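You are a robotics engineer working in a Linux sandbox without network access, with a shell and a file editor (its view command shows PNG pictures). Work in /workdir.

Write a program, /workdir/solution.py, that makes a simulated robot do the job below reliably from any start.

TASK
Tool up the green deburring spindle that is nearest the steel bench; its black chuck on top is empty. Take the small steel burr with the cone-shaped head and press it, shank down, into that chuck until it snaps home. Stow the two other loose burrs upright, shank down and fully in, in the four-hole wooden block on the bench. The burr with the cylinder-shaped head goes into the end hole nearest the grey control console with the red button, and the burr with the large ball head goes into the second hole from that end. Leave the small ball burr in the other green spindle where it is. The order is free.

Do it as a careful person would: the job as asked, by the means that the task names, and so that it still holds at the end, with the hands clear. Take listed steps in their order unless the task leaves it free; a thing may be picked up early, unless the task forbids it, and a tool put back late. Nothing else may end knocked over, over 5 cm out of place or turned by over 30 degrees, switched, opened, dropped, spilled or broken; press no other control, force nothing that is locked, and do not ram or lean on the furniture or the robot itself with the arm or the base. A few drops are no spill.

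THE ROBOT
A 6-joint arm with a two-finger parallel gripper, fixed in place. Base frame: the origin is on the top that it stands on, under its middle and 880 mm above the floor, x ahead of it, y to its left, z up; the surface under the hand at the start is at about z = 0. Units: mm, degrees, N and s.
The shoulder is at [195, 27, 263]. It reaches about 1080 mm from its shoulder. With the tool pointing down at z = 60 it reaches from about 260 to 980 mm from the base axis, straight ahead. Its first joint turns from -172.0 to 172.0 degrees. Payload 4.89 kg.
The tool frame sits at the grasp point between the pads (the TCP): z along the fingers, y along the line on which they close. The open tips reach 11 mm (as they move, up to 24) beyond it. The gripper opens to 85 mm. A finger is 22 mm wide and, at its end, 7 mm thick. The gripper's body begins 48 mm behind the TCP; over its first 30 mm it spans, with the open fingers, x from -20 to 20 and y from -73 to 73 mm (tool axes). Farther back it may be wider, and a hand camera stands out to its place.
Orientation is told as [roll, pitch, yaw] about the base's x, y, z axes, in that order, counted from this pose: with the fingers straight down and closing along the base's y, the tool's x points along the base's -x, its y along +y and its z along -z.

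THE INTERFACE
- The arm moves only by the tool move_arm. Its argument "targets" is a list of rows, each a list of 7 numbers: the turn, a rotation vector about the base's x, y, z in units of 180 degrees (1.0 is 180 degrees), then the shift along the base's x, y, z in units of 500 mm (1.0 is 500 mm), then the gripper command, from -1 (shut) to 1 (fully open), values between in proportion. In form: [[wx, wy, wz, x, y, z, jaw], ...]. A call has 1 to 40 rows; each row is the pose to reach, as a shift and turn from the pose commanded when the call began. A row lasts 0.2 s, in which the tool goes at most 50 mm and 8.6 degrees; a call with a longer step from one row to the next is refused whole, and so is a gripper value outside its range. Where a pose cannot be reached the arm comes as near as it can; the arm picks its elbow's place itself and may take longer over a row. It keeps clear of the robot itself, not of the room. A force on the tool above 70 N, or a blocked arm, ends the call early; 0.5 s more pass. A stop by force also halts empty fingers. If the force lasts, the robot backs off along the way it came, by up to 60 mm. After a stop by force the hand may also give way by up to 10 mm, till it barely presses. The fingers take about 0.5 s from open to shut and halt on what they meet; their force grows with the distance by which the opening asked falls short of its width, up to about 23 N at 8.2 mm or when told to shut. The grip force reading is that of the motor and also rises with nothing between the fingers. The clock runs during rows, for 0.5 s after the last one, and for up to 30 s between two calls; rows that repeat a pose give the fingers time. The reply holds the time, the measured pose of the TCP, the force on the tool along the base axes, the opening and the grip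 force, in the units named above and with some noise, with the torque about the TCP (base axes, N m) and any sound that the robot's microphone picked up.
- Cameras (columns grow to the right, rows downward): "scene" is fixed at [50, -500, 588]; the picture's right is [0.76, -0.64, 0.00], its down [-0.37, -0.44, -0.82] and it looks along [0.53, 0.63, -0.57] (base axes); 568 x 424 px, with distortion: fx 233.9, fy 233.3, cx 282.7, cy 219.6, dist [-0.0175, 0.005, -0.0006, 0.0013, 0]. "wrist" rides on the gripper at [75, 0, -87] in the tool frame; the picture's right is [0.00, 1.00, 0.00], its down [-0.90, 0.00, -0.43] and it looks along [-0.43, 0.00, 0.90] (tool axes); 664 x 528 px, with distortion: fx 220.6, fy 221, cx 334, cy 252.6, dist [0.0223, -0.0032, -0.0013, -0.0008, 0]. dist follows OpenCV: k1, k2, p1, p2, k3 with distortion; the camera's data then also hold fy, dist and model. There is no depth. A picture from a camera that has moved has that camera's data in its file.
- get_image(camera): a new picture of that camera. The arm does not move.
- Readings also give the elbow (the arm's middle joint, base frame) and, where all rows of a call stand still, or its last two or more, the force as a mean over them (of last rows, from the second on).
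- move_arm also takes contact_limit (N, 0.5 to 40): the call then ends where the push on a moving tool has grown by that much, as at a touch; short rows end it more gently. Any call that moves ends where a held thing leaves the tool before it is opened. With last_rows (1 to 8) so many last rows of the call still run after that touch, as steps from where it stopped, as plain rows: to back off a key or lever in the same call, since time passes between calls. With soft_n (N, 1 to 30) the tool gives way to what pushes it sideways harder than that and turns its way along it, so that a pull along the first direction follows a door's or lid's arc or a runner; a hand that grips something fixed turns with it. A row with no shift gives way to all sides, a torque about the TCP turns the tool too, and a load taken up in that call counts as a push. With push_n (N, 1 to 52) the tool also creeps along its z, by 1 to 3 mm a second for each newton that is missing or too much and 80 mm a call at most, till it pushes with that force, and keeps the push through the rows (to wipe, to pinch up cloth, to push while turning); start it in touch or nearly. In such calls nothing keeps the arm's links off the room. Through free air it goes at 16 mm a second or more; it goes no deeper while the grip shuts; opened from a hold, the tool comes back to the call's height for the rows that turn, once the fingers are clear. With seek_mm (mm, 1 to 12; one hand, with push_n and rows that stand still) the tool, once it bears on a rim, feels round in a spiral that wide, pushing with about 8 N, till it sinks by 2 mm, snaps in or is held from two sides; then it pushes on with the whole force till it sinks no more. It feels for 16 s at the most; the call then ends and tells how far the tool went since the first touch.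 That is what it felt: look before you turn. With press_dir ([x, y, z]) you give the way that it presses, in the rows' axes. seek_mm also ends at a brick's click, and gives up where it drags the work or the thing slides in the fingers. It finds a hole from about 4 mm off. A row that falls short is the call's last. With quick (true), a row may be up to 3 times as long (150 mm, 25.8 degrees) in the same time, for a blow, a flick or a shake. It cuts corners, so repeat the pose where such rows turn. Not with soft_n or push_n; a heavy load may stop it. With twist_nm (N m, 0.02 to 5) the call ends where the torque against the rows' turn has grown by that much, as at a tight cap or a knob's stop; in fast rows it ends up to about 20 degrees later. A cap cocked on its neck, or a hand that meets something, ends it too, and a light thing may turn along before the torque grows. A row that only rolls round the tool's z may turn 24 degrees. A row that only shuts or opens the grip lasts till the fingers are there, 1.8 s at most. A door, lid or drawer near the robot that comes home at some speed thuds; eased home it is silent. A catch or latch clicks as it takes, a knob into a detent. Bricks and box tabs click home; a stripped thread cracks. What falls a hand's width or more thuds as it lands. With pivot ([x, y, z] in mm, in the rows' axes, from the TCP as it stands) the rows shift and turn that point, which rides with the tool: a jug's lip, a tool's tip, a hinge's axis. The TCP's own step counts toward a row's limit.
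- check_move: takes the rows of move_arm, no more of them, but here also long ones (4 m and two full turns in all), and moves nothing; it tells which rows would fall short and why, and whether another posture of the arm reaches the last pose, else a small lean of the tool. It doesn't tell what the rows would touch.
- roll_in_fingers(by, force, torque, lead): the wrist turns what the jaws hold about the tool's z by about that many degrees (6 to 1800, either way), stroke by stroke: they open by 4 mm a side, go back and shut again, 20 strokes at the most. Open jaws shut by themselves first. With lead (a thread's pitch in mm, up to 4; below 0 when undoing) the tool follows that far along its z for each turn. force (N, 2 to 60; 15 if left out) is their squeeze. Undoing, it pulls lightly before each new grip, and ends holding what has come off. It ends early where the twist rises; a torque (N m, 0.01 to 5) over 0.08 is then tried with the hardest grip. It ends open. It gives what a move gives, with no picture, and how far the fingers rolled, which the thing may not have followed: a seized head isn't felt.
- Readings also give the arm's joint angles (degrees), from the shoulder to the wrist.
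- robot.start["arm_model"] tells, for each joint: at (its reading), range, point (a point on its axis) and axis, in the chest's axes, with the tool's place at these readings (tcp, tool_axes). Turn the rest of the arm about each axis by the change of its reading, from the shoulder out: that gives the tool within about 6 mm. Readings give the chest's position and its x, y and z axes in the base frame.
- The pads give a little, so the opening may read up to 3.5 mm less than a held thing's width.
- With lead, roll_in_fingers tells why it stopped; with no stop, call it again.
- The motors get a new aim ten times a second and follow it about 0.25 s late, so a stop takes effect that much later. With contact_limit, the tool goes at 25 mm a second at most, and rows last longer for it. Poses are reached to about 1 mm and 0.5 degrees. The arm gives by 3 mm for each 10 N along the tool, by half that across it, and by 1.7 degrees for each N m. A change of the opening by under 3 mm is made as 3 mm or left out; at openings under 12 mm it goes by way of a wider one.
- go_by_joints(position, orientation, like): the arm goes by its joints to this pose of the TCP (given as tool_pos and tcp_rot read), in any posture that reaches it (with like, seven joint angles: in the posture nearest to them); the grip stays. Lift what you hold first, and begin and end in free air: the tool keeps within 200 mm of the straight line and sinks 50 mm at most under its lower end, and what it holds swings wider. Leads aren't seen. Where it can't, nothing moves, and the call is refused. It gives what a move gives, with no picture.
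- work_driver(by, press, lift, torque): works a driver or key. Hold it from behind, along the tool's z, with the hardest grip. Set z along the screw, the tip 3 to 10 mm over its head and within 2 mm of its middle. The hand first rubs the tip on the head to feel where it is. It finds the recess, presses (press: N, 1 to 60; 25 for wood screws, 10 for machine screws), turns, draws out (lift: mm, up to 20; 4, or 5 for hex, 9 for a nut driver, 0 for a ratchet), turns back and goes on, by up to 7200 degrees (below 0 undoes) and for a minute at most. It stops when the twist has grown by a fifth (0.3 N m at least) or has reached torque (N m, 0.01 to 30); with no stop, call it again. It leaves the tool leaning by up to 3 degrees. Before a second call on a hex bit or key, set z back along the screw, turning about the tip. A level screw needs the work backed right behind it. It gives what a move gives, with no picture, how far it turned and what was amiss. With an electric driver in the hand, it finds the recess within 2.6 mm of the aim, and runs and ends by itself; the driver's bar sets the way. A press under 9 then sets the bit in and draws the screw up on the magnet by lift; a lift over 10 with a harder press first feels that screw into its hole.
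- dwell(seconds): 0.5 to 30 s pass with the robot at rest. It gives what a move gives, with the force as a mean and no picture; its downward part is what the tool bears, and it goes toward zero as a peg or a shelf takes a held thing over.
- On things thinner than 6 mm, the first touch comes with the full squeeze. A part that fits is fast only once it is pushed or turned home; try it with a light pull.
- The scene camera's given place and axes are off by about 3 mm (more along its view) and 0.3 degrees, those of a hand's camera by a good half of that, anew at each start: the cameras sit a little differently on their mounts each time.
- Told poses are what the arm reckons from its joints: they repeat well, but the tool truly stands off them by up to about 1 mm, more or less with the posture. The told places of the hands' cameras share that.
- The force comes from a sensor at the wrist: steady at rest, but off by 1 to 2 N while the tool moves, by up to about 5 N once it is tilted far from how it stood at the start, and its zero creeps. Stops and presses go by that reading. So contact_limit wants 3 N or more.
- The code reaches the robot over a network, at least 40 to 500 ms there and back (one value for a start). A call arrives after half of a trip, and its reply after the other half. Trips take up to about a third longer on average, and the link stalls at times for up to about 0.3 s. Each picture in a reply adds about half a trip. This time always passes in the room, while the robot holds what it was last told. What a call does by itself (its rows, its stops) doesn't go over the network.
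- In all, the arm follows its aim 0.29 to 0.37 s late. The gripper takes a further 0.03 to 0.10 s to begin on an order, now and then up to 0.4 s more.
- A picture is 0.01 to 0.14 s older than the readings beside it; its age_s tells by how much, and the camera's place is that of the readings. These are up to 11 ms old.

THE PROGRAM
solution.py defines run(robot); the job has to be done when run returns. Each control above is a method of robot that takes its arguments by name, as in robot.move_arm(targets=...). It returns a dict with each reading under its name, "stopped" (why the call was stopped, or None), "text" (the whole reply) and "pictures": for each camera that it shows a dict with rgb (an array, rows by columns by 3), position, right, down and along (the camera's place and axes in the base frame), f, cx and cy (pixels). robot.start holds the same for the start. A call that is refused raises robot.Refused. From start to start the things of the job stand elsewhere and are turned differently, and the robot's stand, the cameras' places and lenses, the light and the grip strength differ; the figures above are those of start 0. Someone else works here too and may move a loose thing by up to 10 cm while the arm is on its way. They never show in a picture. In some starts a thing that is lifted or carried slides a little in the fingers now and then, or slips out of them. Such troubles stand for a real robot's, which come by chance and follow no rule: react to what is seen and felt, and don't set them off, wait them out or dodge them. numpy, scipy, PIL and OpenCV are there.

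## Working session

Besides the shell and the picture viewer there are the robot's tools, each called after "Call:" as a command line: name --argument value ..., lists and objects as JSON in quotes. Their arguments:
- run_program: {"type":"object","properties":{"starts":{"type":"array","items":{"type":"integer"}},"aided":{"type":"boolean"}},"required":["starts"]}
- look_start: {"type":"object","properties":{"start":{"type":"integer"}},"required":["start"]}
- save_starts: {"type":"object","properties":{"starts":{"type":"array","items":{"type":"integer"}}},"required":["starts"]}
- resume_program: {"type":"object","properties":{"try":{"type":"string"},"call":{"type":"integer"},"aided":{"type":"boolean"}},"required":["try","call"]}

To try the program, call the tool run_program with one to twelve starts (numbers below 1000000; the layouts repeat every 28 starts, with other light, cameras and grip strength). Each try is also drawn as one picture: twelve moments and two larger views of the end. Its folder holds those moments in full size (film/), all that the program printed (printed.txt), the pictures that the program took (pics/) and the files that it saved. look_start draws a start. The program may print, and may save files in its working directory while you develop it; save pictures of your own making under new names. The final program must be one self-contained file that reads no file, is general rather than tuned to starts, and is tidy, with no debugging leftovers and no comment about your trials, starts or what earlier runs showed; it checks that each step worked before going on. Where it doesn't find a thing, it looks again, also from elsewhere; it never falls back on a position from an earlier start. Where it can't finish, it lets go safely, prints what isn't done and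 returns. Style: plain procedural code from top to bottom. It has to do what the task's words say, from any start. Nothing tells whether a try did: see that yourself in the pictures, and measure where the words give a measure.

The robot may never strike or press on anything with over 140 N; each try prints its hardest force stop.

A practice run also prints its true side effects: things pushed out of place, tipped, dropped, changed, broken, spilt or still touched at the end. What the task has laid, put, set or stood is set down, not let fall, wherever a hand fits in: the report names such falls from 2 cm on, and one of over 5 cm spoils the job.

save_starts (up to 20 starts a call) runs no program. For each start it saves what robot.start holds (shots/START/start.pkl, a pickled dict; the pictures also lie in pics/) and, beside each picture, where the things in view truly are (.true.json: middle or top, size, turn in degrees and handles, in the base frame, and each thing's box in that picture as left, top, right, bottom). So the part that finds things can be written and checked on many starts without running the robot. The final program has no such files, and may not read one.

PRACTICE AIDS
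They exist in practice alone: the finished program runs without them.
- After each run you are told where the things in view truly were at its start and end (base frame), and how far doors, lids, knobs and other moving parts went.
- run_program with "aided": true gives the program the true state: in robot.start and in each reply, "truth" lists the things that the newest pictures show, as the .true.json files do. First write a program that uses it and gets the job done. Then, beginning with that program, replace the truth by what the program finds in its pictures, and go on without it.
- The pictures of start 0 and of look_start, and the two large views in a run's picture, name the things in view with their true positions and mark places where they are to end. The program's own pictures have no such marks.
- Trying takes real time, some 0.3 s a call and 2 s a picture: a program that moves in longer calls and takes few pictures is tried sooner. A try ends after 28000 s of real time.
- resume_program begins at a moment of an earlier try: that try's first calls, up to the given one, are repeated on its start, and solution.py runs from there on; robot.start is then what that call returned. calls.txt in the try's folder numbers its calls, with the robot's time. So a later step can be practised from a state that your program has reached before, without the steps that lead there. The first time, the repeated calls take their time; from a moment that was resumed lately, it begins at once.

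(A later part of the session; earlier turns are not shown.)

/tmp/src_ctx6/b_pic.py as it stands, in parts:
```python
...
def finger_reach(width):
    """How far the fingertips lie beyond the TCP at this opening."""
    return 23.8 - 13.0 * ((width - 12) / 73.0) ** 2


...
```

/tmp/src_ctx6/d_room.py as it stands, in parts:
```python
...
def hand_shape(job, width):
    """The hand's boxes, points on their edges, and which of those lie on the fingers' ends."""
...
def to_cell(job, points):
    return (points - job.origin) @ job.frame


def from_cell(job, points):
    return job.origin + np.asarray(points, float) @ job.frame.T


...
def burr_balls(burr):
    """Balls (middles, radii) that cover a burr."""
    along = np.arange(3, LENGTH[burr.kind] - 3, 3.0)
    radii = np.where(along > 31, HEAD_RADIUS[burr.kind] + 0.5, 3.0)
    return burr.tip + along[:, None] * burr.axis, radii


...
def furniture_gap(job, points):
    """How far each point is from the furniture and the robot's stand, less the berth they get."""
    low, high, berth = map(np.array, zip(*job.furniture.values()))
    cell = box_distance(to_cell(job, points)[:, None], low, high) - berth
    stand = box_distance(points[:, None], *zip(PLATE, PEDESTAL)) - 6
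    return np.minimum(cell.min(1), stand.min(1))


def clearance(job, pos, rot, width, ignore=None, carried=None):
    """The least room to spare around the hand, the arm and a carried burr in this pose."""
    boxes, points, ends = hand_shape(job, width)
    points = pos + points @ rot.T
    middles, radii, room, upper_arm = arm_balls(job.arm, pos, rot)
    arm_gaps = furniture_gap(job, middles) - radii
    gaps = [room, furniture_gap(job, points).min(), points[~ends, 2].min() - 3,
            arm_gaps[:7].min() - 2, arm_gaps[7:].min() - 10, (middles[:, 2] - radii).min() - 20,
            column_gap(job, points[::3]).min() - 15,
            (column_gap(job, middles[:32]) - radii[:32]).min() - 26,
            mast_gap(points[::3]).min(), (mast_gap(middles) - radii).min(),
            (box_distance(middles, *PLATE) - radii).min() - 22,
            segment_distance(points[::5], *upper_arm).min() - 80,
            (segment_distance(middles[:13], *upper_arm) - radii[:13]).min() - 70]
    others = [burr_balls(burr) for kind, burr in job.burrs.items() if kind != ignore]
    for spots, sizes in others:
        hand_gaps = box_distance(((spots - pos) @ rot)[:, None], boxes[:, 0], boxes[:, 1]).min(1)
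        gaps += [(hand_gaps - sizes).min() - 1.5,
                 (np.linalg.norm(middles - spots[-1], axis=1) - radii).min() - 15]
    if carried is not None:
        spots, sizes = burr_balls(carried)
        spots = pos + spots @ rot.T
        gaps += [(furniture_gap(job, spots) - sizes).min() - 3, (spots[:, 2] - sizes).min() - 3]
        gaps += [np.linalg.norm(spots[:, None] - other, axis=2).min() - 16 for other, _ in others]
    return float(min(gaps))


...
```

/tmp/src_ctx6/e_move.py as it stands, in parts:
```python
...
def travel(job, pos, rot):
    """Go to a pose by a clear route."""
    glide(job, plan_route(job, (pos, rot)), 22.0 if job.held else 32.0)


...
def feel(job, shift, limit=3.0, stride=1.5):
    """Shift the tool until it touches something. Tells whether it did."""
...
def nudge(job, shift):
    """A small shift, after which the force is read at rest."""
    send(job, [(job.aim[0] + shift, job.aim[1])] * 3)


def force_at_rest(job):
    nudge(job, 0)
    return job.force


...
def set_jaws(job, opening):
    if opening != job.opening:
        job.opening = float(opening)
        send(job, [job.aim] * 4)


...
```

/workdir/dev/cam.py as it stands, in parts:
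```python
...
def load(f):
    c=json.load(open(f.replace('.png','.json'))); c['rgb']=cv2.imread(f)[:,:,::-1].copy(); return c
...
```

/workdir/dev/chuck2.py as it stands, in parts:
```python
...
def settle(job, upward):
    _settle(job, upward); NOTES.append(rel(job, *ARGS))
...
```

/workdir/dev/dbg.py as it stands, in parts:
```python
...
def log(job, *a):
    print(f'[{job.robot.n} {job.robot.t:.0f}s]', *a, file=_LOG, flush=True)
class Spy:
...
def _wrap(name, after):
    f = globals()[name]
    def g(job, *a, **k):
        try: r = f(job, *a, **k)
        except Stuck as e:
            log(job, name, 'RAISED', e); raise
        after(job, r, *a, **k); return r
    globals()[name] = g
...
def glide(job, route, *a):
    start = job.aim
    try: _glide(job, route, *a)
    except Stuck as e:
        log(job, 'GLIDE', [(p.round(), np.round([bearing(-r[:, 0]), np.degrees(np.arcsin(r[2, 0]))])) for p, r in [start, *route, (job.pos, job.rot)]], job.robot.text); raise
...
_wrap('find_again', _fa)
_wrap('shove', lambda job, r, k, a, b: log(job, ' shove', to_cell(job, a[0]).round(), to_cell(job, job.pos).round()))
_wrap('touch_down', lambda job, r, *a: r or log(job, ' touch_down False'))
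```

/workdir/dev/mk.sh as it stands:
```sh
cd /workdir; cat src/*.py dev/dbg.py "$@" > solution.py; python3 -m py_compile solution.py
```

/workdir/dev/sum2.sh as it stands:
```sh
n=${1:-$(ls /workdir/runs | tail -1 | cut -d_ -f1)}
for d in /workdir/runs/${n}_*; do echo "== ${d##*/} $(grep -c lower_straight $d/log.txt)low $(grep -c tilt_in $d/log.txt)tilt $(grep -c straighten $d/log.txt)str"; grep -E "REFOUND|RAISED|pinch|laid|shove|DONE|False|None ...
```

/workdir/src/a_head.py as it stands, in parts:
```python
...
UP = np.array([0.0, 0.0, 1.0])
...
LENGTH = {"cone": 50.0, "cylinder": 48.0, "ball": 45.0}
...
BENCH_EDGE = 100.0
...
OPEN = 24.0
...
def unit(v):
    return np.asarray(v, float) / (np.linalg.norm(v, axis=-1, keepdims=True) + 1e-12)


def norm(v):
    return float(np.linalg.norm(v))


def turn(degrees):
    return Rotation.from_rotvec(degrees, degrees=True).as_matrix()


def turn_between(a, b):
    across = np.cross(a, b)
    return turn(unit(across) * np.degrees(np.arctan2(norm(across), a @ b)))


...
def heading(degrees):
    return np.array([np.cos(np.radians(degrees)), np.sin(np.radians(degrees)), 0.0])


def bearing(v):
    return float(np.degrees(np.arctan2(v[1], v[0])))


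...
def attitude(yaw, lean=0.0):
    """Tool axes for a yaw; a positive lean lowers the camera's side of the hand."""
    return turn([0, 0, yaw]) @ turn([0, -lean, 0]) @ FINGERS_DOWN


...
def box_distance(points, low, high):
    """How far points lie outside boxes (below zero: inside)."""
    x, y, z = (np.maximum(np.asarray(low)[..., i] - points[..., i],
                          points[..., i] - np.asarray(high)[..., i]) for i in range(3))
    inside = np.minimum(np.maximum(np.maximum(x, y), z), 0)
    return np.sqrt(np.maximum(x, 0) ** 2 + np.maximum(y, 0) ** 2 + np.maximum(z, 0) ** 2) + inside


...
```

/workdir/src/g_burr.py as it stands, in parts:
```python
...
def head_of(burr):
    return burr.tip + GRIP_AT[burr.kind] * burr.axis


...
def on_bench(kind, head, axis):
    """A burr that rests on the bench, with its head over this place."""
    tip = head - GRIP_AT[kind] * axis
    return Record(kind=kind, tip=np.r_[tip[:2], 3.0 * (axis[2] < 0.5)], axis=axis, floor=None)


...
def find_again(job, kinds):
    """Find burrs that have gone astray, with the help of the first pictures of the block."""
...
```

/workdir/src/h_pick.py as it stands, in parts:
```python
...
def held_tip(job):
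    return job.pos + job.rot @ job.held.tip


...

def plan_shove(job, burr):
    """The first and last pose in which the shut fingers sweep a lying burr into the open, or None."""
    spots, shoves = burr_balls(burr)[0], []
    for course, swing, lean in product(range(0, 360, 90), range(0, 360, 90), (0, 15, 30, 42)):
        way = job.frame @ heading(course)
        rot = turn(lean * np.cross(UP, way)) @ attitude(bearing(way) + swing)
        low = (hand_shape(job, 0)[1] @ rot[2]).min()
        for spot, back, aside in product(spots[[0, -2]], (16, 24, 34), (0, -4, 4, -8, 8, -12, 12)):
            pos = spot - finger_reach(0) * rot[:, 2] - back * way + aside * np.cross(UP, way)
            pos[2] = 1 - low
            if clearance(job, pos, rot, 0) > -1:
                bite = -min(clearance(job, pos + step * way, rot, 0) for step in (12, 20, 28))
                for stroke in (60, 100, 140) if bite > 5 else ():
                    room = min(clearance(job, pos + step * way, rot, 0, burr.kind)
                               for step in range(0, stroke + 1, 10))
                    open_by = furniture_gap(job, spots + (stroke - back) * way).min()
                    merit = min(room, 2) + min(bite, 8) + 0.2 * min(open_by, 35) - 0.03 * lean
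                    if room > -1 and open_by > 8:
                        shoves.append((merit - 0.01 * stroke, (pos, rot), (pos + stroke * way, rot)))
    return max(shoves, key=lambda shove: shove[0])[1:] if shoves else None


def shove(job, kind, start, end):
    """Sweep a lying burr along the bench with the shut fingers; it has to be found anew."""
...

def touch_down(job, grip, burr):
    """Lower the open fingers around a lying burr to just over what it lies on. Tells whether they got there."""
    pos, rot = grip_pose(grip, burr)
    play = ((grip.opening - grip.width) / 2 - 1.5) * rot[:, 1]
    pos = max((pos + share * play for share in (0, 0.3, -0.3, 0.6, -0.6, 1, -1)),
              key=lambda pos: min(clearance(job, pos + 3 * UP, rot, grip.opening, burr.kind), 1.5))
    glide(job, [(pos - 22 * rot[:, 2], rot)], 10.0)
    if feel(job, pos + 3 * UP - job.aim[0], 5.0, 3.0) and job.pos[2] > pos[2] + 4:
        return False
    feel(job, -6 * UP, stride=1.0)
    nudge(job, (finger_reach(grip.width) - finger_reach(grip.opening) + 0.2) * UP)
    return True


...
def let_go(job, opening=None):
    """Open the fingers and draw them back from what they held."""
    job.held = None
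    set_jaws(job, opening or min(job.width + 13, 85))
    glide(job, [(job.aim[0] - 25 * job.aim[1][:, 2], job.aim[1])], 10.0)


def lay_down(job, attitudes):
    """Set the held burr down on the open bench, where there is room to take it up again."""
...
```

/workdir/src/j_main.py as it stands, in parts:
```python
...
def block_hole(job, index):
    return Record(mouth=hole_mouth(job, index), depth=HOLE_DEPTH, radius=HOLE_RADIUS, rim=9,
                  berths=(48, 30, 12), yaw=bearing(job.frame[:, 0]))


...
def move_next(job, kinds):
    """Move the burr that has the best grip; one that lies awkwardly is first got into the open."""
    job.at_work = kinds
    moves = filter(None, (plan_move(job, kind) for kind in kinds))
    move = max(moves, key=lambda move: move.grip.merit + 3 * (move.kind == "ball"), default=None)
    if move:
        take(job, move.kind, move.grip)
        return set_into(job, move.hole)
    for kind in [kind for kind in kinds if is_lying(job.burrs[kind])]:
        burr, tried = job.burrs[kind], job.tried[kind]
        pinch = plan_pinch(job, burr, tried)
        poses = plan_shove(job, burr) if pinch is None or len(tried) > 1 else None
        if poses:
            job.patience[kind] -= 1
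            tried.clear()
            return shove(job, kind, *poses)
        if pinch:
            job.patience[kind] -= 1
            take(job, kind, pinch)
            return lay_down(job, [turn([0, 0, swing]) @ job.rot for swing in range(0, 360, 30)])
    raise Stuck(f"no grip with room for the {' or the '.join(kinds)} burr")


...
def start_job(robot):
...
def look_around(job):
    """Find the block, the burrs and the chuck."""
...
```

```bash
cd /workdir && cat > dev/t31.py <<'E'
exec(open('/workdir/dev/off.py').read())
def lying(kind,x,y,az): return on_bench(kind, from_cell(job,[x,y,5]), unit(job.frame@heading(az)+0.065*UP))
for run,(x,y,az) in (('054_start47',(-25,2,-92)),('054_start52',(27,-31,91))):
    job=Record(**pickle.load(open(f'runs/{run}/job.pkl','rb')))
    print(run,{k:to_cell(job,b.tip).round() for k,b in job.burrs.items()}, 'root', to_cell(job,job.arm.root).round())
    b=job.burrs['cylinder']=lying('cylinder',x,y,az)
    print(bool(plan_shove(job,b)))
    spots=burr_balls(b)[0]
    for course,swing in product((90,270),(90,270)):
        way=job.frame@heading(course); rot=attitude(bearing(way)+swing)
        low=(hand_shape(job,0)[1]@rot[2]).min()
        spot=min(spots[[0,-2]],key=lambda s:s@way)
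        for aside in (-8,8):
            pos=spot-24*way+aside*np.cross(UP,way); pos[2]=1-low
            print(course,swing,aside,to_cell(job,pos).round(),round(clearance(job,pos,rot,0),1),[round(clearance(job,pos+s*way,rot,0,'cylinder')) for s in range(0,141,20)], [round(furniture_gap(job,spots+(s-24)*way).min()) for s in (60,100,140)])
E
python3 dev/t31.py
```

```text
054_start47 {'cone': array([ 0., 54.,  8.]), 'cylinder': array([-56.,  15.,   3.]), 'ball': array([19., 94.,  0.])} root [-210.  315.  263.]
False
90 90 -8 [-17. -21.  24.] -12.3 [-12, -12, -12, -12, -12, -11, 0, -17] [2, 3, 39]
90 90 8 [-33. -21.  24.] -0.0 [0, 0, 0, 0, 0, 0, -12, -29] [2, 3, 39]
90 270 -8 [-17. -21.  24.] -12.3 [-12, -12, -12, -12, -12, -11, 0, -17] [2, 3, 39]
90 270 8 [-33. -21.  24.] -0.0 [0, 0, 0, 0, 0, 0, -12, -29] [2, 3, 39]
270 90 -8 [-32.  63.  24.] -1.3 [-1, -1, -1, -1, -1, -2, -22, -27] [2, 2, -10]
270 90 8 [-16.  63.  24.] -12.3 [-12, -12, -12, -12, -12, -12, -22, -40] [2, 2, -10]
270 270 -8 [-32.  63.  24.] -1.3 [-1, -1, -1, -1, -1, -2, -22, -27] [2, 2, -10]
270 270 8 [-16.  63.  24.] -12.3 [-12, -12, -12, -12, -12, -12, -22, -40] [2, 2, -10]
054_start52 {'cone': array([ 0., 54.,  8.]), 'cylinder': array([-56.,  15.,   3.]), 'ball': array([-261.,  -69.,    0.])} root [-177.  323.  263.]
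False
90 90 -8 [ 36. -92.  24.] -56.9 [-57, -37, -17, 3, 3, 3, 3, 3] [5, 5, 5]
90 90 8 [ 20. -92.  24.] -56.9 [-57, -37, -17, -12, -12, -12, -12, -12] [5, 5, 5]
90 270 -8 [ 36. -92.  24.] -56.9 [-57, -37, -17, 3, 3, 3, 3, 3] [5, 5, 5]
90 270 8 [ 20. -92.  24.] -56.9 [-57, -37, -17, -12, -12, -12, -12, -12] [5, 5, 5]
270 90 -8 [19. -8. 24.] -12.3 [-12, -12, -13, -33, -53, -64, -70, -90] [-4, -9, -10]
270 90 8 [35. -8. 24.] 1.6 [2, 2, -13, -33, -53, -68, -70, -90] [-4, -9, -10]
270 270 -8 [19. -8. 24.] -12.3 [-12, -12, -13, -33, -53, -64, -70, -90] [-4, -9, -10]
270 270 8 [35. -8. 24.] 1.6 [2, 2, -13, -33, -53, -68, -70, -90] [-4, -9, -10]
```

```bash
cd /workdir && cat dev/cover.py
```

```text
__name__='x'
exec(open('/workdir/dev/lay.py').read())
import sys, time
def rand_burr(job, rng, kind):
    while True:
        c=np.array([rng.normal(-10,40),rng.normal(-25,40),0]); a=rng.uniform(0,360)
        b=on_bench(kind,from_cell(job,c),unit(heading(a)+0.065*UP))
        s,r=burr_balls(b); cell=to_cell(job,s)
        def gap(b):
            s,r=burr_balls(b); cell=to_cell(job,s)
            return min((box_distance(cell,lo,hi)-r+(0.5)).min() for lo,hi in (((-20,-75,-9),(20,75,28)),((-35,-530,-9),(96,-104,222)),((-370,-520,-9),(-104,-110,42))))
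        if gap(b)<0 or cell[:,0].max()>100: continue
        if box_distance(s*[1,1,0]+90*UP,*PLATE).min()<0: continue
        # roll on for some way, stopping at what it meets
        apex=b.tip-42*b.axis*[1,1,0]; sense=rng.choice([-1,1])
        for k in range(int(rng.exponential(25))):
            R=turn([0,0,sense*0.7]); n=Record(kind=kind,tip=apex+R@(b.tip-apex),axis=R@b.axis,floor=None)
            if gap(n)<0: break
            b=n
        if to_cell(job,burr_balls(b)[0])[:,0].max()<100: return b
if __name__=='x' and len(sys.argv)>1 and sys.argv[0].endswith('cover.py'):
  ims=[]
  for s in map(int,sys.argv[1:]):
    job=layout(s); job.furniture['spindle frame']=((100,70,0),(900,480,25),4.); rng=np.random.default_rng(s); job.burrs={}
    im=np.full((620,620,3),255,np.uint8); P=lambda c:(int((c[0]+170)*2),int((170-c[1])*2))
    for lo,hi,_ in job.furniture.values(): cv2.rectangle(im,P(lo),P(hi),(150,150,150))
    cv2.polylines(im,[np.array([P(to_cell(job,np.array([x,y,0.]))) for x,y in ((-122,-220),(150,-220),(150,125),(-122,125))])],True,(200,100,0))
    n=[0,0,0,0]; t0=time.time()
    for k in range(100):
        b=rand_burr(job,rng,'ball'); job.burrs={'ball':b}
        g=plan_grip(job,b,block_hole(job,1))
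        d=None if g or 0 else plan_pinch(job,b)
        sh=None if g or d else plan_shove(job,b)
        i=0 if g else 1 if d else 2 if sh else 3; n[i]+=1
        if sh: cv2.arrowedLine(im,*[P(to_cell(job,p+24*r[:,2])) for p,r in sh],(220,200,220),1,tipLength=.03)
        col=((0,170,0),(255,120,0),(200,0,200),(0,0,255))[i]
        cv2.line(im,P(to_cell(job,b.tip)),P(to_cell(job,head_of(b))),col,1); cv2.circle(im,P(to_cell(job,head_of(b))),4,col,-1)
    print(s,n,f'{time.time()-t0:.0f}s'); ims.append(im)
  sheet(ims,2)
```

```bash
cd /workdir && cp -r src /tmp/src_before_drag && cat > dev/drag.py <<'E'
def plan_drag(job, burr):
    """A pose with the shut fingers' end on a lying burr, and a shift that draws it out; or None."""
    (spots, sizes), boxes, drags = burr_balls(burr), hand_shape(job, 0)[0], []
    along = bearing(burr.axis)
    for index, swing, (course, lean) in product((1, -2), range(0, 360, 90),
                                                [(0, 0), *product(range(0, 360, 90), (14, 28))]):
        rot = turn(lean * heading(along + course)) @ attitude(along + swing)
        for aside in (0, -4, 4) if swing % 180 == 0 else (0, -4, 4, -8, 8):
            pos = spots[index] + sizes[index] * UP - finger_reach(0) * rot[:, 2]
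            pos += aside * heading(along + 90)
            gaps = box_distance(((spots - pos) @ rot)[:, None], boxes[:, 0], boxes[:, 1]).min(1)
            pos[2] -= (gaps - sizes).min()
            for sense in (1, -1):
                room = 3
                for stroke in range(0, 150, 12):
                    shift = sense * stroke * heading(along)
                    room = min(room, clearance(job, pos + shift, rot, 0, burr.kind))
                    open_by = furniture_gap(job, spots + shift).min()
                    if room < -1 or open_by < min(furniture_gap(job, spots).min(), 0) - 1:
                        break
                    if stroke > 30:
                        merit = room + 0.3 * min(open_by, 30) - 0.05 * lean - 0.1 * abs(aside)
                        drags.append((merit + 0.04 * min(stroke, 60), (pos, rot), shift))
    return max(drags, key=lambda drag: drag[0])[1:] if drags else None


def drag(job, kind, pose, shift):
    """Draw a lying burr along the bench under the shut fingers; it has to be found anew."""
    pos, rot = pose
    set_jaws(job, min(job.opening, OPEN))
    travel(job, pos + 35 * UP, rot)
    set_jaws(job, 0)
    job.last_seen, zero = head_of(job.burrs.pop(kind)) + shift, force_at_rest(job)[2]
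    if feel(job, -40 * UP) and job.pos[2] < pos[2] + 3:
        settle(job, zero + 5)
        feel(job, shift, 14.0, 4.0)
    glide(job, [(job.aim[0] + 25 * UP, rot)], 10.0)
E
cat > dev/t32.py <<'E'
exec(open('/workdir/dev/off.py').read())
exec(open('/workdir/dev/drag.py').read())
import time
def lying(kind,x,y,az): return on_bench(kind, from_cell(job,[x,y,5]), unit(job.frame@heading(az)+0.065*UP))
for run in ('054_start47','054_start52','053_start50'):
  job=Record(**pickle.load(open(f'runs/{run}/job.pkl','rb')))
  del job.burrs['ball']
  for x,y,az in ((-25,2,-92),(27,-31,91),(-26,-70,-90),(26,-70,-90),(10,-82,0),(10,-90,0),(10,-98,0),(-40,-90,180),(60,-98,0),(50,-98,-60),(-30,-98,-90),(25,-98,-90)):
    b=job.burrs['cylinder']=lying('cylinder',x,y,az); t=time.time()
    d=plan_drag(job,b); t=time.time()-t
    print(run,(x,y,az),'shove',bool(plan_shove(job,b)),'drag',d and (to_cell(job,d[0][0]+24*d[0][1][:,2]).round(),(d[0][1][:,2]@job.frame).round(1),(d[1]@job.frame).round()),f'{t:.0f}s')
E
python3 dev/t32.py | sed 's/array//g'
```

```text
054_start47 (-25, 2, -92) shove False drag (([-33.,   3.,   9.]), ([ 0.2, -0. , -1. ]), ([ -2., -48.,   0.])) 1s
054_start47 (27, -31, 91) shove False drag (([ 35., -32.,  11.]), ([ 0.,  0., -1.]), ([-1., 60.,  0.])) 1s
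054_start47 (-26, -70, -90) shove False drag (([-34., -36.,   6.]), ([ 0. , -0.2, -1. ]), ([-0., 48.,  0.])) 1s
054_start47 (26, -70, -90) shove False drag (([ 34., -36.,   6.]), ([ 0. , -0.2, -1. ]), ([-0., 60.,  0.])) 1s
054_start47 (10, -82, 0) shove False drag None 1s
054_start47 (10, -90, 0) shove False drag None 1s
054_start47 (10, -98, 0) shove False drag None 1s
054_start47 (-40, -90, 180) shove False drag (([-39., -86.,   9.]), ([ 0. , -0.5, -0.9]), ([-60.,  -0.,   0.])) 1s
054_start47 (60, -98, 0) shove False drag (([ 59., -90.,   8.]), ([-0. , -0.5, -0.9]), ([108.,   0.,   0.])) 1s
054_start47 (50, -98, -60) shove False drag None 1s
054_start47 (-30, -98, -90) shove False drag (([-34., -64.,   6.]), ([ 0. , -0.2, -1. ]), ([-0., 60.,  0.])) 1s
054_start47 (25, -98, -90) shove False drag None 1s
054_start52 (-25, 2, -92) shove False drag (([-33.,   3.,   8.]), ([ 0.5, -0. , -0.9]), ([ -2., -60.,   0.])) 1s
054_start52 (27, -31, 91) shove False drag (([ 35., -32.,  11.]), ([ 0.,  0., -1.]), ([-1., 60.,  0.])) 1s
054_start52 (-26, -70, -90) shove False drag (([-34., -36.,   3.]), ([ 0.5, -0. , -0.9]), ([ 0., 60.,  0.])) 1s
054_start52 (26, -70, -90) shove False drag (([ 34., -36.,   6.]), ([-0. , -0.2, -1. ]), ([ 0., 60.,  0.])) 1s
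054_start52 (10, -82, 0) shove False drag None 1s
054_start52 (10, -90, 0) shove False drag None 1s
054_start52 (10, -98, 0) shove False drag None 1s
054_start52 (-40, -90, 180) shove False drag (([-39., -86.,   9.]), ([-0. , -0.5, -0.9]), ([-48.,   0.,   0.])) 1s
054_start52 (60, -98, 0) shove False drag (([ 59., -90.,   8.]), ([-0. , -0.5, -0.9]), ([108.,   0.,   0.])) 1s
054_start52 (50, -98, -60) shove False drag None 1s
054_start52 (-30, -98, -90) shove False drag (([-34., -64.,   5.]), ([ 0.5, -0. , -0.9]), ([ 0., 60.,  0.])) 1s
054_start52 (25, -98, -90) shove False drag None 1s
053_start50 (-25, 2, -92) shove False drag (([-33.,   3.,   8.]), ([ 0.5, -0. , -0.9]), ([ -2., -60.,   0.])) 1s
053_start50 (27, -31, 91) shove False drag (([ 35., -32.,  11.]), ([ 0.,  0., -1.]), ([-1., 60.,  0.])) 1s
053_start50 (-26, -70, -90) shove False drag (([-34., -36.,   3.]), ([ 0.5,  0. , -0.9]), ([-0., 48.,  0.])) 1s
053_start50 (26, -70, -90) shove False drag (([ 34., -36.,   6.]), ([-0. , -0.2, -1. ]), ([ -0., 108.,   0.])) 1s
053_start50 (10, -82, 0) shove False drag None 1s
053_start50 (10, -90, 0) shove False drag None 1s
053_start50 (10, -98, 0) shove False drag None 1s
053_start50 (-40, -90, 180) shove False drag (([-39., -86.,   9.]), ([-0. , -0.5, -0.9]), ([-60.,   0.,   0.])) 1s
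053_start50 (60, -98, 0) shove False drag (([ 59., -90.,   8.]), ([-0. , -0.5, -0.9]), ([108.,  -0.,   0.])) 1s
053_start50 (50, -98, -60) shove False drag None 1s
053_start50 (-30, -98, -90) shove False drag (([-34., -64.,   5.]), ([ 0.5,  0. , -0.9]), ([-0., 60.,  0.])) 1s
053_start50 (25, -98, -90) shove False drag None 1s
```

```bash
cd /workdir && python3 - <<'E'
p='src/h_pick.py'; s=open(p).read()
old=s[s.index("def plan_shove"):s.index("def touch_down")]
new=open('dev/drag.py').read().replace("range(0, 150, 12)","range(0, 200, 12)")+"\n\n"
open(p,'w').write(s.replace(old,new))
p='src/j_main.py'; s=open(p).read()
s=s.replace("poses = plan_shove(job, burr) if","pull = plan_drag(job, burr) if").replace("        if poses:\n            job.patience","        if pull:\n            job.patience").replace("return shove(job, kind, *poses)","return drag(job, kind, *pull)")
open(p,'w').write(s)
p='dev/dbg.py'; s=open(p).read()
s=s.replace("_wrap('shove', lambda job, r, k, a, b: log(job, ' shove', to_cell(job, a[0]).round(), to_cell(job, job.pos).round()))","_wrap('drag', lambda job, r, k, a, b: log(job, ' shove', to_cell(job, a[0] + 24 * a[1][:, 2]).round(), (a[1][:, 2] @ job.frame).round(1), (b @ job.frame).round(), 'end', to_cell(job, job.pos + 24 * a[1][:, 2]).round()))")
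open(p,'w').write(s)
E
cat > dev/shv.py <<'E'
class Got(Exception): pass
_si = set_into
def set_into(job, hole):
    if job.held.kind == KIND: raise Got()
    _si(job, hole)
def run(robot):
    global KIND
    robot = Spy(robot); job = start_job(robot); look_around(job)
    kind = KIND = 'cylinder' if job.origin[1] < -200 else 'ball' if job.origin[1] < 0 else 'cone'
    if kind == 'cone': job.chuck = block_hole(job, 2)
    if kind != 'ball':
        try: move_next(job, ['ball'])
        except Stuck as e: log(job, 'stuck', e)
    for x, y, az in ((28, -40, 90), (-28, 0, -90), (-28, -34, 90), (28, -50, -90), (-50, -85, 0), (0, 0, 0)):
        try:
            for _ in range(7):
                try: move_next(job, [kind])
                except Got: break
                except Lost as e: log(job, 'stuck', e)
                if kind not in job.burrs: find_again(job, [kind])
            else: break
            if x == 0: break
            best = None
            for sw, lean in product((0, 180), (0, -15, 15)):
                rot = turn_between(job.rot @ job.held.axis, job.frame @ heading(az + sw)) @ job.rot
                rot = turn(job.frame @ heading(az + sw) * (lean + 180 * (rot[2, 2] > 0))) @ rot
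                for z in (12, 20, 28, 38, 50, 65):
                    pos = from_cell(job, [x, y, z]) - rot @ (job.held.tip + 24 * job.held.axis)
                    if clearance(job, pos, rot, 24, carried=job.held) > -3.5 and (best is None or z < best[0]): best = z, pos, rot
            if best is None:
                rot = job.rot; best = 0, from_cell(job, [x * 1.2, 20, 60]) - rot @ job.held.tip, rot
            travel(job, *best[1:]); job.last_seen = held_tip(job) * [1, 1, 0]; let_go(job, 24)
            log(job, 'DROPPED', best[0])
            find_again(job, [kind])
        except Stuck as e:
            log(job, 'stuck', e)
            if job.held: lay_down(job, [job.rot])
            if kind not in job.burrs: find_again(job, [kind])
E
sh dev/mk.sh dev/shv.py
```

```text
(no output)
```

Call:
run_program --starts '[47,52]' --aided true

```text
start 47: the program ran to its end; ended at 866 s after 288 calls; force stops 0; side effects: none; picture: runs/055_start47/film.png
truly, at the start (base frame, mm): near spindle chuck middle [428.0, -45.0, 273.0], turned to 0.0 degrees (shut 0.0, open 360.0); cylinder burr middle [189.0, -300.0, 4.0], turned -90.0 degrees; fourth burr hole top [270.0, -369.0, 8.0], turned -90.0 degrees; large ball burr middle [289.0, -222.0, 23.0], turned -167.0 degrees; third burr hole top [270.0, -333.0, 8.0], turned -90.0 degrees; near spindle nose middle [428.0, -45.0, 204.0], turned to 0.0 degrees (shut -4.0, open 4.0); far spindle chuck middle [780.0, -35.0, 267.0], turned to 0.0 degrees (shut 0.0, open 360.0); far spindle nose middle [780.0, -35.0, 201.0], turned to 0.0 degrees (shut -4.0, open 4.0)
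truly, at the end (base frame, mm): near spindle chuck middle [428.0, -45.0, 273.0], turned to 0.0 degrees (shut 0.0, open 360.0); cylinder burr middle [304.0, -387.0, 4.0], turned 177.0 degrees; fourth burr hole top [270.0, -369.0, 8.0], turned -90.0 degrees; large ball burr middle [269.0, -333.0, 31.0], turned 113.0 degrees; third burr hole top [270.0, -333.0, 8.0], turned -90.0 degrees; cone burr middle [270.0, -261.0, 33.0], turned -90.0 degrees; near spindle nose middle [428.0, -45.0, 204.0], turned to 0.0 degrees (shut -4.0, open 4.0); green parts tray middle [40.0, -625.0, 20.0], turned -91.0 degrees; far spindle air hose middle [573.0, -104.0, -93.0]; float air hose middle [575.0, -101.0, -102.0]
truly, parts that move: near spindle chuck turns from 0 (shut) to 360 (open) degrees: 0 at the start, 0 to 0 on the way, 0 at the end; near spindle nose turns from -4 (shut) to 4 (open) degrees: 0 at the start, 0 to 0 on the way, 0 at the end; far spindle chuck turns from 0 (shut) to 360 (open) degrees: 0 at the start, 0 to 0 on the way, 0 at the end; far spindle nose turns from -4 (shut) to 4 (open) degrees: 0 at the start, 0 to 0 on the way, 0 at the end; near spindle switch turns from 0 (shut) to 80 (open) degrees: 0 at the start, 0 to 0 on the way, 0 at the end; far spindle switch turns from 0 (shut) to 80 (open) degrees: 0 at the start, 0 to 0 on the way, 0 at the end; near brush switch turns from 0 (shut) to 80 (open) degrees: 0 at the start, 0 to 0 on the way, 0 at the end; far brush switch turns from 0 (shut) to 80 (open) degrees: 0 at the start, 0 to 0 on the way, 0 at the end

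start 52: the program ran to its end; ended at 902 s after 342 calls; force stops 0; side effects: none; picture: runs/055_start52/film.png
truly, at the start (base frame, mm): near spindle chuck middle [334.0, 201.0, 273.0], turned to 0.0 degrees (shut 0.0, open 360.0); cylinder burr middle [346.0, -149.0, 4.0], turned -45.0 degrees; fourth burr hole top [452.0, -141.0, 8.0], turned -45.0 degrees; large ball burr middle [278.0, -336.0, 23.0], turned -37.0 degrees; third burr hole top [426.0, -115.0, 8.0], turned -45.0 degrees; near spindle switch middle [484.0, -245.0, 110.0], turned to 0.0 degrees (shut 0.0, open 80.0); far spindle switch middle [537.0, -298.0, 110.0], turned to 0.0 degrees (shut 0.0, open 80.0); near brush switch middle [590.0, -351.0, 110.0], turned to 0.0 degrees (shut 0.0, open 80.0)
truly, at the end (base frame, mm): cylinder burr middle [346.0, -149.0, 4.0], turned -45.0 degrees; fourth burr hole top [452.0, -141.0, 8.0], turned -45.0 degrees; large ball burr middle [457.0, -182.0, 5.0], turned 141.0 degrees; third burr hole top [426.0, -115.0, 8.0], turned -45.0 degrees; cone burr middle [376.0, -64.0, 33.0], turned -45.0 degrees; near spindle switch middle [484.0, -245.0, 110.0], turned to 0.0 degrees (shut 0.0, open 80.0); far spindle switch middle [537.0, -298.0, 110.0], turned to 0.0 degrees (shut 0.0, open 80.0); near brush switch middle [590.0, -351.0, 110.0], turned to 0.0 degrees (shut 0.0, open 80.0); far brush switch middle [643.0, -404.0, 110.0], turned to 0.0 degrees (shut 0.0, open 80.0); green parts tray middle [470.0, -484.0, 20.0], turned -46.0 degrees; far spindle air hose middle [479.0, 261.0, -93.0]
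truly, parts that move: near spindle chuck turns from 0 (shut) to 360 (open) degrees: 0 at the start, 0 to 0 on the way, 0 at the end; near spindle switch turns from 0 (shut) to 80 (open) degrees: 0 at the start, 0 to 0 on the way, 0 at the end; far spindle switch turns from 0 (shut) to 80 (open) degrees: 0 at the start, 0 to 0 on the way, 0 at the end; near brush switch turns from 0 (shut) to 80 (open) degrees: 0 at the start, 0 to 0 on the way, 0 at the end; near spindle nose turns from -4 (shut) to 4 (open) degrees: 0 at the start, 0 to 0 on the way, 0 at the end; console emergency stop button slides from 0 (shut) to 6 (open) mm: 0 at the start, 0 to 0 on the way, 0 at the end; far brush switch turns from 0 (shut) to 80 (open) degrees: 0 at the start, 0 to 0 on the way, 0 at the end; reset button slides from 0 (shut) to 4 (open) mm: -0 at the start, -0 to -0 on the way, -0 at the end
```

```bash
cd /workdir && for d in runs/055_*; do echo == $d; grep -E "REFOUND|DROPP|pinch|shove|grasp|stuck|!!|laid" $d/log.txt | sed -E "s/ +/ /g; s/array//g; s/np.float64//g; s/\.,//g; s/\.\]/]/g; s/[()]//g" | cut -c1-130; tail -5 $d/printed.txt; done
```

```text
== runs/055_start47
[37 94s] grasp ball True 11.2
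[72 160s] grasp cylinder True 9.9 20.1 0.0
[76 176s] DROPPED 28
[88 213s] REFOUND cylinder 0.68, [ 32 -28 4], 89 true [ 31 -43 4], 87
[88 213s] pinch [ 32. -28. 4] 89 None
[102 265s] shove [ 40. -29. 9] [ 0. 0. -1] [ 2. 180. 0] end [ 41. 152. 32]
[115 308s] REFOUND cylinder 0.69, [ 32 -30 5], 89 true [ 31 -45 4], 87
[115 308s] pinch [ 32. -30. 5] 89 None
[129 360s] shove [ 40. -31. 10] [ 0. 0. -1] [ 2. 180. 0] end [ 42. 149. 32]
[148 420s] REFOUND cylinder 0.74, [ 31 -35 5], 89 true [ 31 -50 4], 87
[148 420s] pinch [ 31. -35. 5] 89 None
[161 458s] shove [ 35. -36. 10] [ 0. 0. -1] [ 2. 180. 0] end [ 38. 144. 32]
[173 495s] REFOUND cylinder 0.7, [ 31 -43 5], 89 true [ 31 -58 4], 87
[173 495s] pinch [ 31. -43. 5] 89 None
[188 545s] shove [ 39. -44. 11] [-0. -0.2 -1. ] [ 1. 144. 0] end [ 41. 100. 33]
[207 606s] REFOUND cylinder 0.7, [ 31 -51 5], 90 true [ 31 -66 4], 87
[207 606s] pinch [ 31. -51. 5] 90 None
[218 640s] shove [ 39. -52. 11] [-0. -0.2 -1. ] [ 1. 144. 0] end [39. 92. 33]
[231 683s] REFOUND cylinder 0.69, [ 31 -51 5], 90 true [ 31 -66 4], 87
[231 683s] pinch [ 31. -51. 5] 90 None
[244 726s] shove [ 39. -53. 11] [ 0. -0.2 -1. ] [-0. 60. 0] end [39. 7. 33]
[263 788s] REFOUND cylinder 0.69, [ 30 -55 5], 90 true [ 31 -70 4], 87
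[263 788s] pinch [ 30. -55. 5] 90 None
[275 822s] shove [ 38. -56. 12] [-0. -0.5 -0.9] [ 0. 96. 0] end [38. 40. 34]
[288 866s] REFOUND cylinder 0.76, [ 34 -57 6], 88 true [ 34 -72 4], 87
== runs/055_start52
[41 103s] grasp ball True 11.3
[45 114s] DROPPED 0
[58 154s] REFOUND ball 0.89, [34 21 39], 28 true [34 21 23], 0
[68 172s] grasp ball True 11.3
[72 181s] DROPPED 0
[84 213s] REFOUND ball 0.81, [-34 20 39], 8 true [-34 21 23], 0
[95 242s] grasp ball True 11.3
[99 250s] DROPPED 0
[112 292s] REFOUND ball 0.82, [-32 20 39], 27 true [-32 20 23], 0
[122 313s] grasp ball True 11.3
[126 322s] DROPPED 0
[138 354s] REFOUND ball 0.87, [33 21 39], 42 true [33 21 23], 0
[148 373s] grasp ball True 11.3
[153 394s] DROPPED 65
[166 439s] REFOUND ball 0.81, [-45 -85 6], -139 true [-29 -84 5], 86
[166 439s] pinch [-45. -85. 6] -139 3, 0, -45, 0, 12, 3.2
[181 468s] grasp ball False 12.0
[181 468s] stuck the ball burr was not where it had been seen
[193 503s] REFOUND ball 0.78, [-46 -85 5], -147 true [-29 -84 5], 86
[193 503s] pinch [-46. -85. 5] -147 14, 40, 30, 0, 34, -1.6
[201 523s] grasp ball False 34.1
[201 523s] stuck the ball burr was not where it had been seen
[213 561s] REFOUND ball 0.78, [-46 -85 5], -147 true [-29 -84 5], 86
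[213 561s] pinch [-46. -85. 5] -147 3, 40, 30, 0, 34, -4.9
[225 594s] shove [-44. -84. 16] [ 0.3 -0.4 -0.9] [-30. -20. 0] end [ -73. -103. 35]
[237 629s] REFOUND ball 0.73, [-44 -90 5], -132 true [-27 -91 5], 86
[237 629s] pinch [-44. -90. 5] -132 3, 0, -45, 0, 12, 3.7
[252 659s] grasp ball False 12.0
[252 659s] stuck the ball burr was not where it had been seen
[264 694s] REFOUND ball 0.72, [-44 -90 6], 175 true [-27 -91 5], 86
[264 694s] pinch [-44. -90. 6] 175 None
[276 732s] shove [-41. -86. 10] [-0. -0.5 -0.9] [-84. 7. 0] end [-124. -79. 33]
[288 769s] REFOUND ball 0.8, [-43 -89 6], -132 true [-26 -87 5], 86
[288 769s] pinch [-43. -89. 6] -132 3, 0, -45, 0, 19, 1.8
[303 799s] grasp ball False 18.7
[303 799s] stuck the ball burr was not where it had been seen
[315 834s] REFOUND ball 0.78, [-42 -89 5], -116 true [-26 -87 5], 86
[315 834s] pinch [-42. -89. 5] -116 14, 0, -45, 0, 19, 1.5
[330 866s] grasp ball False 18.7
[330 866s] stuck the ball burr was not where it had been seen
[342 902s] REFOUND ball 0.82, [-43 -89 6], -132 true [-26 -87 5], 86
```

```bash
cd /workdir && cat > /tmp/shove.py <<'E'
def shove_starts(job, burr):
    """Where fingers may come down to push a lying burr: (place, way, run up to the burr)."""
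    spots, along = burr_balls(burr)[0] * [1, 1, 0], unit(burr.axis * [1, 1, 0])
    ways = [job.frame @ heading(course) for course in range(0, 360, 90)]
    behind = [(spot - back * way, way, back)
              for spot, way, back in product(spots[[0, -2]], ways, (16, 24, 34))]
    # From the top of the shank they take it along by its head.
    return behind + [(spots[index] + 8 * UP, along, 0) for index in (2, 5)]


def plan_shove(job, burr):
    """The first pose and the shift with which shut fingers push a lying burr out, or None."""
    spots, shoves = burr_balls(burr)[0], []
    for (place, way, back), swing, lean, aside in product(
            shove_starts(job, burr), range(0, 360, 90), (0, 15, 30, 42), range(-12, 13, 4)):
        rot = turn(lean * np.cross(UP, way)) @ attitude(bearing(way) + swing)
        pos = place - finger_reach(0) * rot[:, 2] + aside * np.cross(UP, way)
        pos[2] = place[2] + 1 - (hand_shape(job, 0)[1] @ rot[2]).min()
        bite = -hand_gap(job, pos + back * way - place[2] * UP, rot, 0, burr)
        if bite < 4.5 or hand_gap(job, pos, rot, 0, burr) < 0.5:
            continue
        room = 2
        for stroke in range(0, 210, 10):
            room = min(room, clearance(job, pos + stroke * way, rot, 0, burr.kind))
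            moved = spots + max(stroke - back, 0) * way
            open_by, (x, y, _) = furniture_gap(job, moved).min(), to_cell(job, moved).T
            if room < -1 or open_by < -3 or x.max() > BENCH_EDGE - 20:
                break
            if stroke > back + 30:
                merit = room + min(bite, 8) + 0.2 * min(open_by, 35) + 0.05 * min(y.min(), 0)
                shoves.append((merit - 0.03 * lean - 0.01 * stroke, (pos, rot), stroke * way))
    return max(shoves, key=lambda shove: shove[0])[1:] if shoves else None


def shove(job, kind, start, shift):
    """Push a lying burr along the bench with the shut fingers; it has to be found anew."""
    pos, rot = start
    set_jaws(job, min(job.opening, OPEN))
    travel(job, pos + 40 * UP, rot)
    set_jaws(job, 0)
    job.last_seen = head_of(job.burrs.pop(kind))
    if feel(job, -45 * UP) and job.pos[2] < pos[2] + 1.5:
        nudge(job, UP)
        feel(job, shift, 8.0, 4.0)
        job.last_seen = job.pos + finger_reach(0) * rot[:, 2]
    glide(job, [(job.aim[0] - 25 * rot[:, 2], rot)], 10.0)


E
python3 - <<'E'
p='/workdir/src/h_pick.py'; s=open(p).read()
old=s[s.index("def plan_drag"):s.index("def touch_down")]
open(p,'w').write(s.replace(old,open('/tmp/shove.py').read()))
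p='/workdir/src/j_main.py'; s=open(p).read()
s=s.replace("pull = plan_drag(job, burr) if","push = plan_shove(job, burr) if").replace("        if pull:\n","        if push:\n").replace("return drag(job, kind, *pull)","return shove(job, kind, *push)")
open(p,'w').write(s)
p='/workdir/src/d_room.py'; s=open(p).read()
old=s[s.index("    others = [burr_balls(burr) for kind"):s.index("    return float(min(gaps))")]
new='''    others = [burr for kind, burr in job.burrs.items() if kind != ignore]
    for burr in others:
        gaps += [hand_gap(job, pos, rot, width, burr) - 1.5,
                 (np.linalg.norm(middles - head_of(burr), axis=1) - radii).min() - 15]
    if carried is not None:
        spots, sizes = burr_balls(carried)
        spots = pos + spots @ rot.T
        gaps += [(furniture_gap(job, spots) - sizes).min() - 3, (spots[:, 2] - sizes).min() - 3]
        gaps += [np.linalg.norm(spots[:, None] - burr_balls(burr)[0], axis=2).min() - 16
                 for burr in others]
'''
s=s.replace(old,new)
s=s.replace('''    boxes, points, ends = hand_shape(job, width)
    points = pos + points @ rot.T
''','''    _, points, ends = hand_shape(job, width)
    points = pos + points @ rot.T
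''')
s=s.replace('''def clearance(job''','''def hand_gap(job, pos, rot, width, burr):
    """How far the hand is from a burr."""
    boxes, (spots, sizes) = hand_shape(job, width)[0], burr_balls(burr)
    gaps = box_distance(((spots - pos) @ rot)[:, None], boxes[:, 0], boxes[:, 1])
    return (gaps.min(1) - sizes).min()


def clearance(job''')
open(p,'w').write(s)
p='/workdir/dev/dbg.py'; s=open(p).read()
open(p,'w').write(s.replace("_wrap('drag',","_wrap('shove',"))
p='/workdir/dev/t32.py'; s=open(p).read()
open(p,'w').write(s.replace("exec(open('/workdir/dev/drag.py').read())\n","").replace("plan_drag","plan_shove").replace("'shove',bool(plan_shove(job,b)),'drag',","").replace(",'053_start50'",""))
E
python3 dev/t32.py | sed 's/array//g'
```

```text
054_start47 (-25, 2, -92) (([-33., -21.,   0.]), ([ 0.,  0., -1.]), ([ 0., 60.,  0.])) 1s
054_start47 (27, -31, 91) (([ 35., -53.,  10.]), ([ 0. , -0.3, -1. ]), ([-1., 70.,  0.])) 1s
054_start47 (-26, -70, -90) None 1s
054_start47 (26, -70, -90) None 1s
054_start47 (10, -82, 0) None 1s
054_start47 (10, -90, 0) None 1s
054_start47 (10, -98, 0) None 1s
054_start47 (-40, -90, 180) None 1s
054_start47 (60, -98, 0) None 1s
054_start47 (50, -98, -60) None 1s
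054_start47 (-30, -98, -90) None 1s
054_start47 (25, -98, -90) None 1s
054_start52 (-25, 2, -92) (([-33., -21.,   0.]), ([ 0.,  0., -1.]), ([ 0., 60.,  0.])) 1s
054_start52 (27, -31, 91) (([ 35., -53.,  10.]), ([ 0. , -0.3, -1. ]), ([-1., 70.,  0.])) 1s
054_start52 (-26, -70, -90) None 1s
054_start52 (26, -70, -90) None 1s
054_start52 (10, -82, 0) None 1s
054_start52 (10, -90, 0) None 1s
054_start52 (10, -98, 0) None 1s
054_start52 (-40, -90, 180) None 1s
054_start52 (60, -98, 0) None 1s
054_start52 (50, -98, -60) None 1s
054_start52 (-30, -98, -90) None 1s
054_start52 (25, -98, -90) None 1s
```

```bash
cd /workdir && python3 - <<'E'
p='/workdir/src/d_room.py'; s=open(p).read()
s=s.replace('''        gaps += [hand_gap(job, pos, rot, width, burr) - 1.5,
                 (np.linalg.norm(middles - head_of(burr), axis=1) - radii).min() - 15]
''','''        top = burr.tip + LENGTH[burr.kind] * burr.axis
        gaps += [hand_gap(job, pos, rot, width, burr) - 1.5,
                 (np.linalg.norm(middles - top, axis=1) - radii).min() - 10]
''')
open(p,'w').write(s)
E
sed -i 's/((28, -40, 90), (-28, 0, -90), (-28, -34, 90), (28, -50, -90), (-50, -85, 0), (0, 0, 0))/((28, -40, 90), (-28, 0, -90), (-28, -34, 90), (28, -30, -90), (0, 0, 0))/' dev/shv.py; sh dev/mk.sh dev/shv.py
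```

```text
(no output)
```

Call:
run_program --starts '[47]' --aided true

```text
start 47: the program ran to its end; ended at 849 s after 298 calls; force stops 0; side effects: burr drum is still touched; picture: runs/056_start47/film.png
truly, at the start (base frame, mm): near spindle chuck middle [428.0, -45.0, 273.0], turned to 0.0 degrees (shut 0.0, open 360.0); cylinder burr middle [189.0, -300.0, 4.0], turned -90.0 degrees; fourth burr hole top [270.0, -369.0, 8.0], turned -90.0 degrees; large ball burr middle [289.0, -222.0, 23.0], turned -167.0 degrees; third burr hole top [270.0, -333.0, 8.0], turned -90.0 degrees; near spindle nose middle [428.0, -45.0, 204.0], turned to 0.0 degrees (shut -4.0, open 4.0); far spindle chuck middle [780.0, -35.0, 267.0], turned to 0.0 degrees (shut 0.0, open 360.0); far spindle nose middle [780.0, -35.0, 201.0], turned to 0.0 degrees (shut -4.0, open 4.0)
truly, at the end (base frame, mm): near spindle chuck middle [428.0, -45.0, 273.0], turned to 0.0 degrees (shut 0.0, open 360.0); cylinder burr middle [319.0, -347.0, 24.0], turned -4.0 degrees; fourth burr hole top [270.0, -369.0, 8.0], turned -90.0 degrees; large ball burr middle [269.0, -333.0, 31.0], turned 113.0 degrees; third burr hole top [270.0, -333.0, 8.0], turned -90.0 degrees; cone burr middle [270.0, -261.0, 33.0], turned -90.0 degrees; near spindle nose middle [428.0, -45.0, 204.0], turned to 0.0 degrees (shut -4.0, open 4.0); far spindle air hose middle [573.0, -104.0, -93.0]; float air hose middle [575.0, -101.0, -102.0]; green parts tray middle [40.0, -625.0, 20.0], turned -91.0 degrees
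truly, parts that move: near spindle chuck turns from 0 (shut) to 360 (open) degrees: 0 at the start, 0 to 0 on the way, 0 at the end; near spindle nose turns from -4 (shut) to 4 (open) degrees: 0 at the start, 0 to 0 on the way, 0 at the end; far spindle chuck turns from 0 (shut) to 360 (open) degrees: 0 at the start, 0 to 0 on the way, 0 at the end; far spindle nose turns from -4 (shut) to 4 (open) degrees: 0 at the start, 0 to 0 on the way, 0 at the end; near spindle switch turns from 0 (shut) to 80 (open) degrees: 0 at the start, 0 to 0 on the way, 0 at the end; far spindle switch turns from 0 (shut) to 80 (open) degrees: 0 at the start, 0 to 0 on the way, 0 at the end; near brush switch turns from 0 (shut) to 80 (open) degrees: 0 at the start, 0 to 0 on the way, 0 at the end; far brush switch turns from 0 (shut) to 80 (open) degrees: 0 at the start, 0 to 0 on the way, 0 at the end
```

```bash
cd /workdir && for d in runs/056_*; do echo == $d; grep -E "REFOUND|DROPP|pinch|shove|grasp|stuck|!!|laid" $d/log.txt | sed -E "s/ +/ /g; s/array//g; s/np.float64//g; s/\.,//g; s/\.\]/]/g; s/[()]//g" | cut -c1-130; tail -5 $d/printed.txt; done
```

```text
== runs/056_start47
[45 119s] grasp ball True 11.2
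[80 185s] grasp cylinder True 9.9 19.5 1.0
[84 201s] DROPPED 28
[102 255s] REFOUND cylinder 0.72, [ 31 -30 4], 85 true [ 30 -45 4], 87
[102 255s] pinch [ 31. -30. 4] 85 None
[109 285s] shove [ 38. -53. 12] [-0. -0.5 -0.9] [ 12. 140. 0] end [50. 99. 32]
[122 329s] REFOUND cylinder 0.87, [ 43 100 4], 85 true [42 85 4], 87
[135 357s] grasp cylinder True 9.9 20.9 0.3
[140 378s] DROPPED 28
[152 416s] REFOUND cylinder 0.7, [-26 -10 5], -94 true [-25 5 4], 87
[152 416s] pinch [-26. -10. 5] -94 None
[160 456s] shove [-34. -33. 0] [ 0. 0. -1] [ 0. 110. 0] end [-33. 77. 26]
[173 500s] REFOUND cylinder 0.92, [-22 95 5], -107 true [-18 110 4], 87
[186 529s] grasp cylinder True 9.9 20.6 0.7
[191 550s] DROPPED 65
[203 587s] REFOUND cylinder 0.85, [-34 -34 6], 99 true [-32 -49 4], 87
[203 587s] pinch [-34. -34. 6] 99 None
[211 625s] shove [-39. -57. 10] [ 0. -0.3 -1. ] [-8. 49. 0] end [-47. -1. 33]
[224 667s] REFOUND cylinder 0.8, [-40 6 5], 99 true [-38 -9 4], 87
[224 667s] pinch [-40. 6. 5] 99 24.0, 82, -15, 0, 56.0, 1.3
[238 694s] grasp cylinder True 48.3 18.1 0.4
[243 707s] laid [-67. 32. 5]
[255 740s] REFOUND cylinder 0.87, [-68 31 5], 99 true [-65 16 4], 87
[268 768s] grasp cylinder True 9.9 20.4 0.0
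[272 780s] DROPPED 28
[284 817s] REFOUND cylinder 0.86, [ 51 -16 5], 78 true [ 48 -32 4], 87
[297 847s] grasp cylinder True 9.9 19.9 0.4
```

```bash
cd /workdir && sh dev/mk.sh && cp -r src /tmp/src_v9
```

```text
(no output)
```

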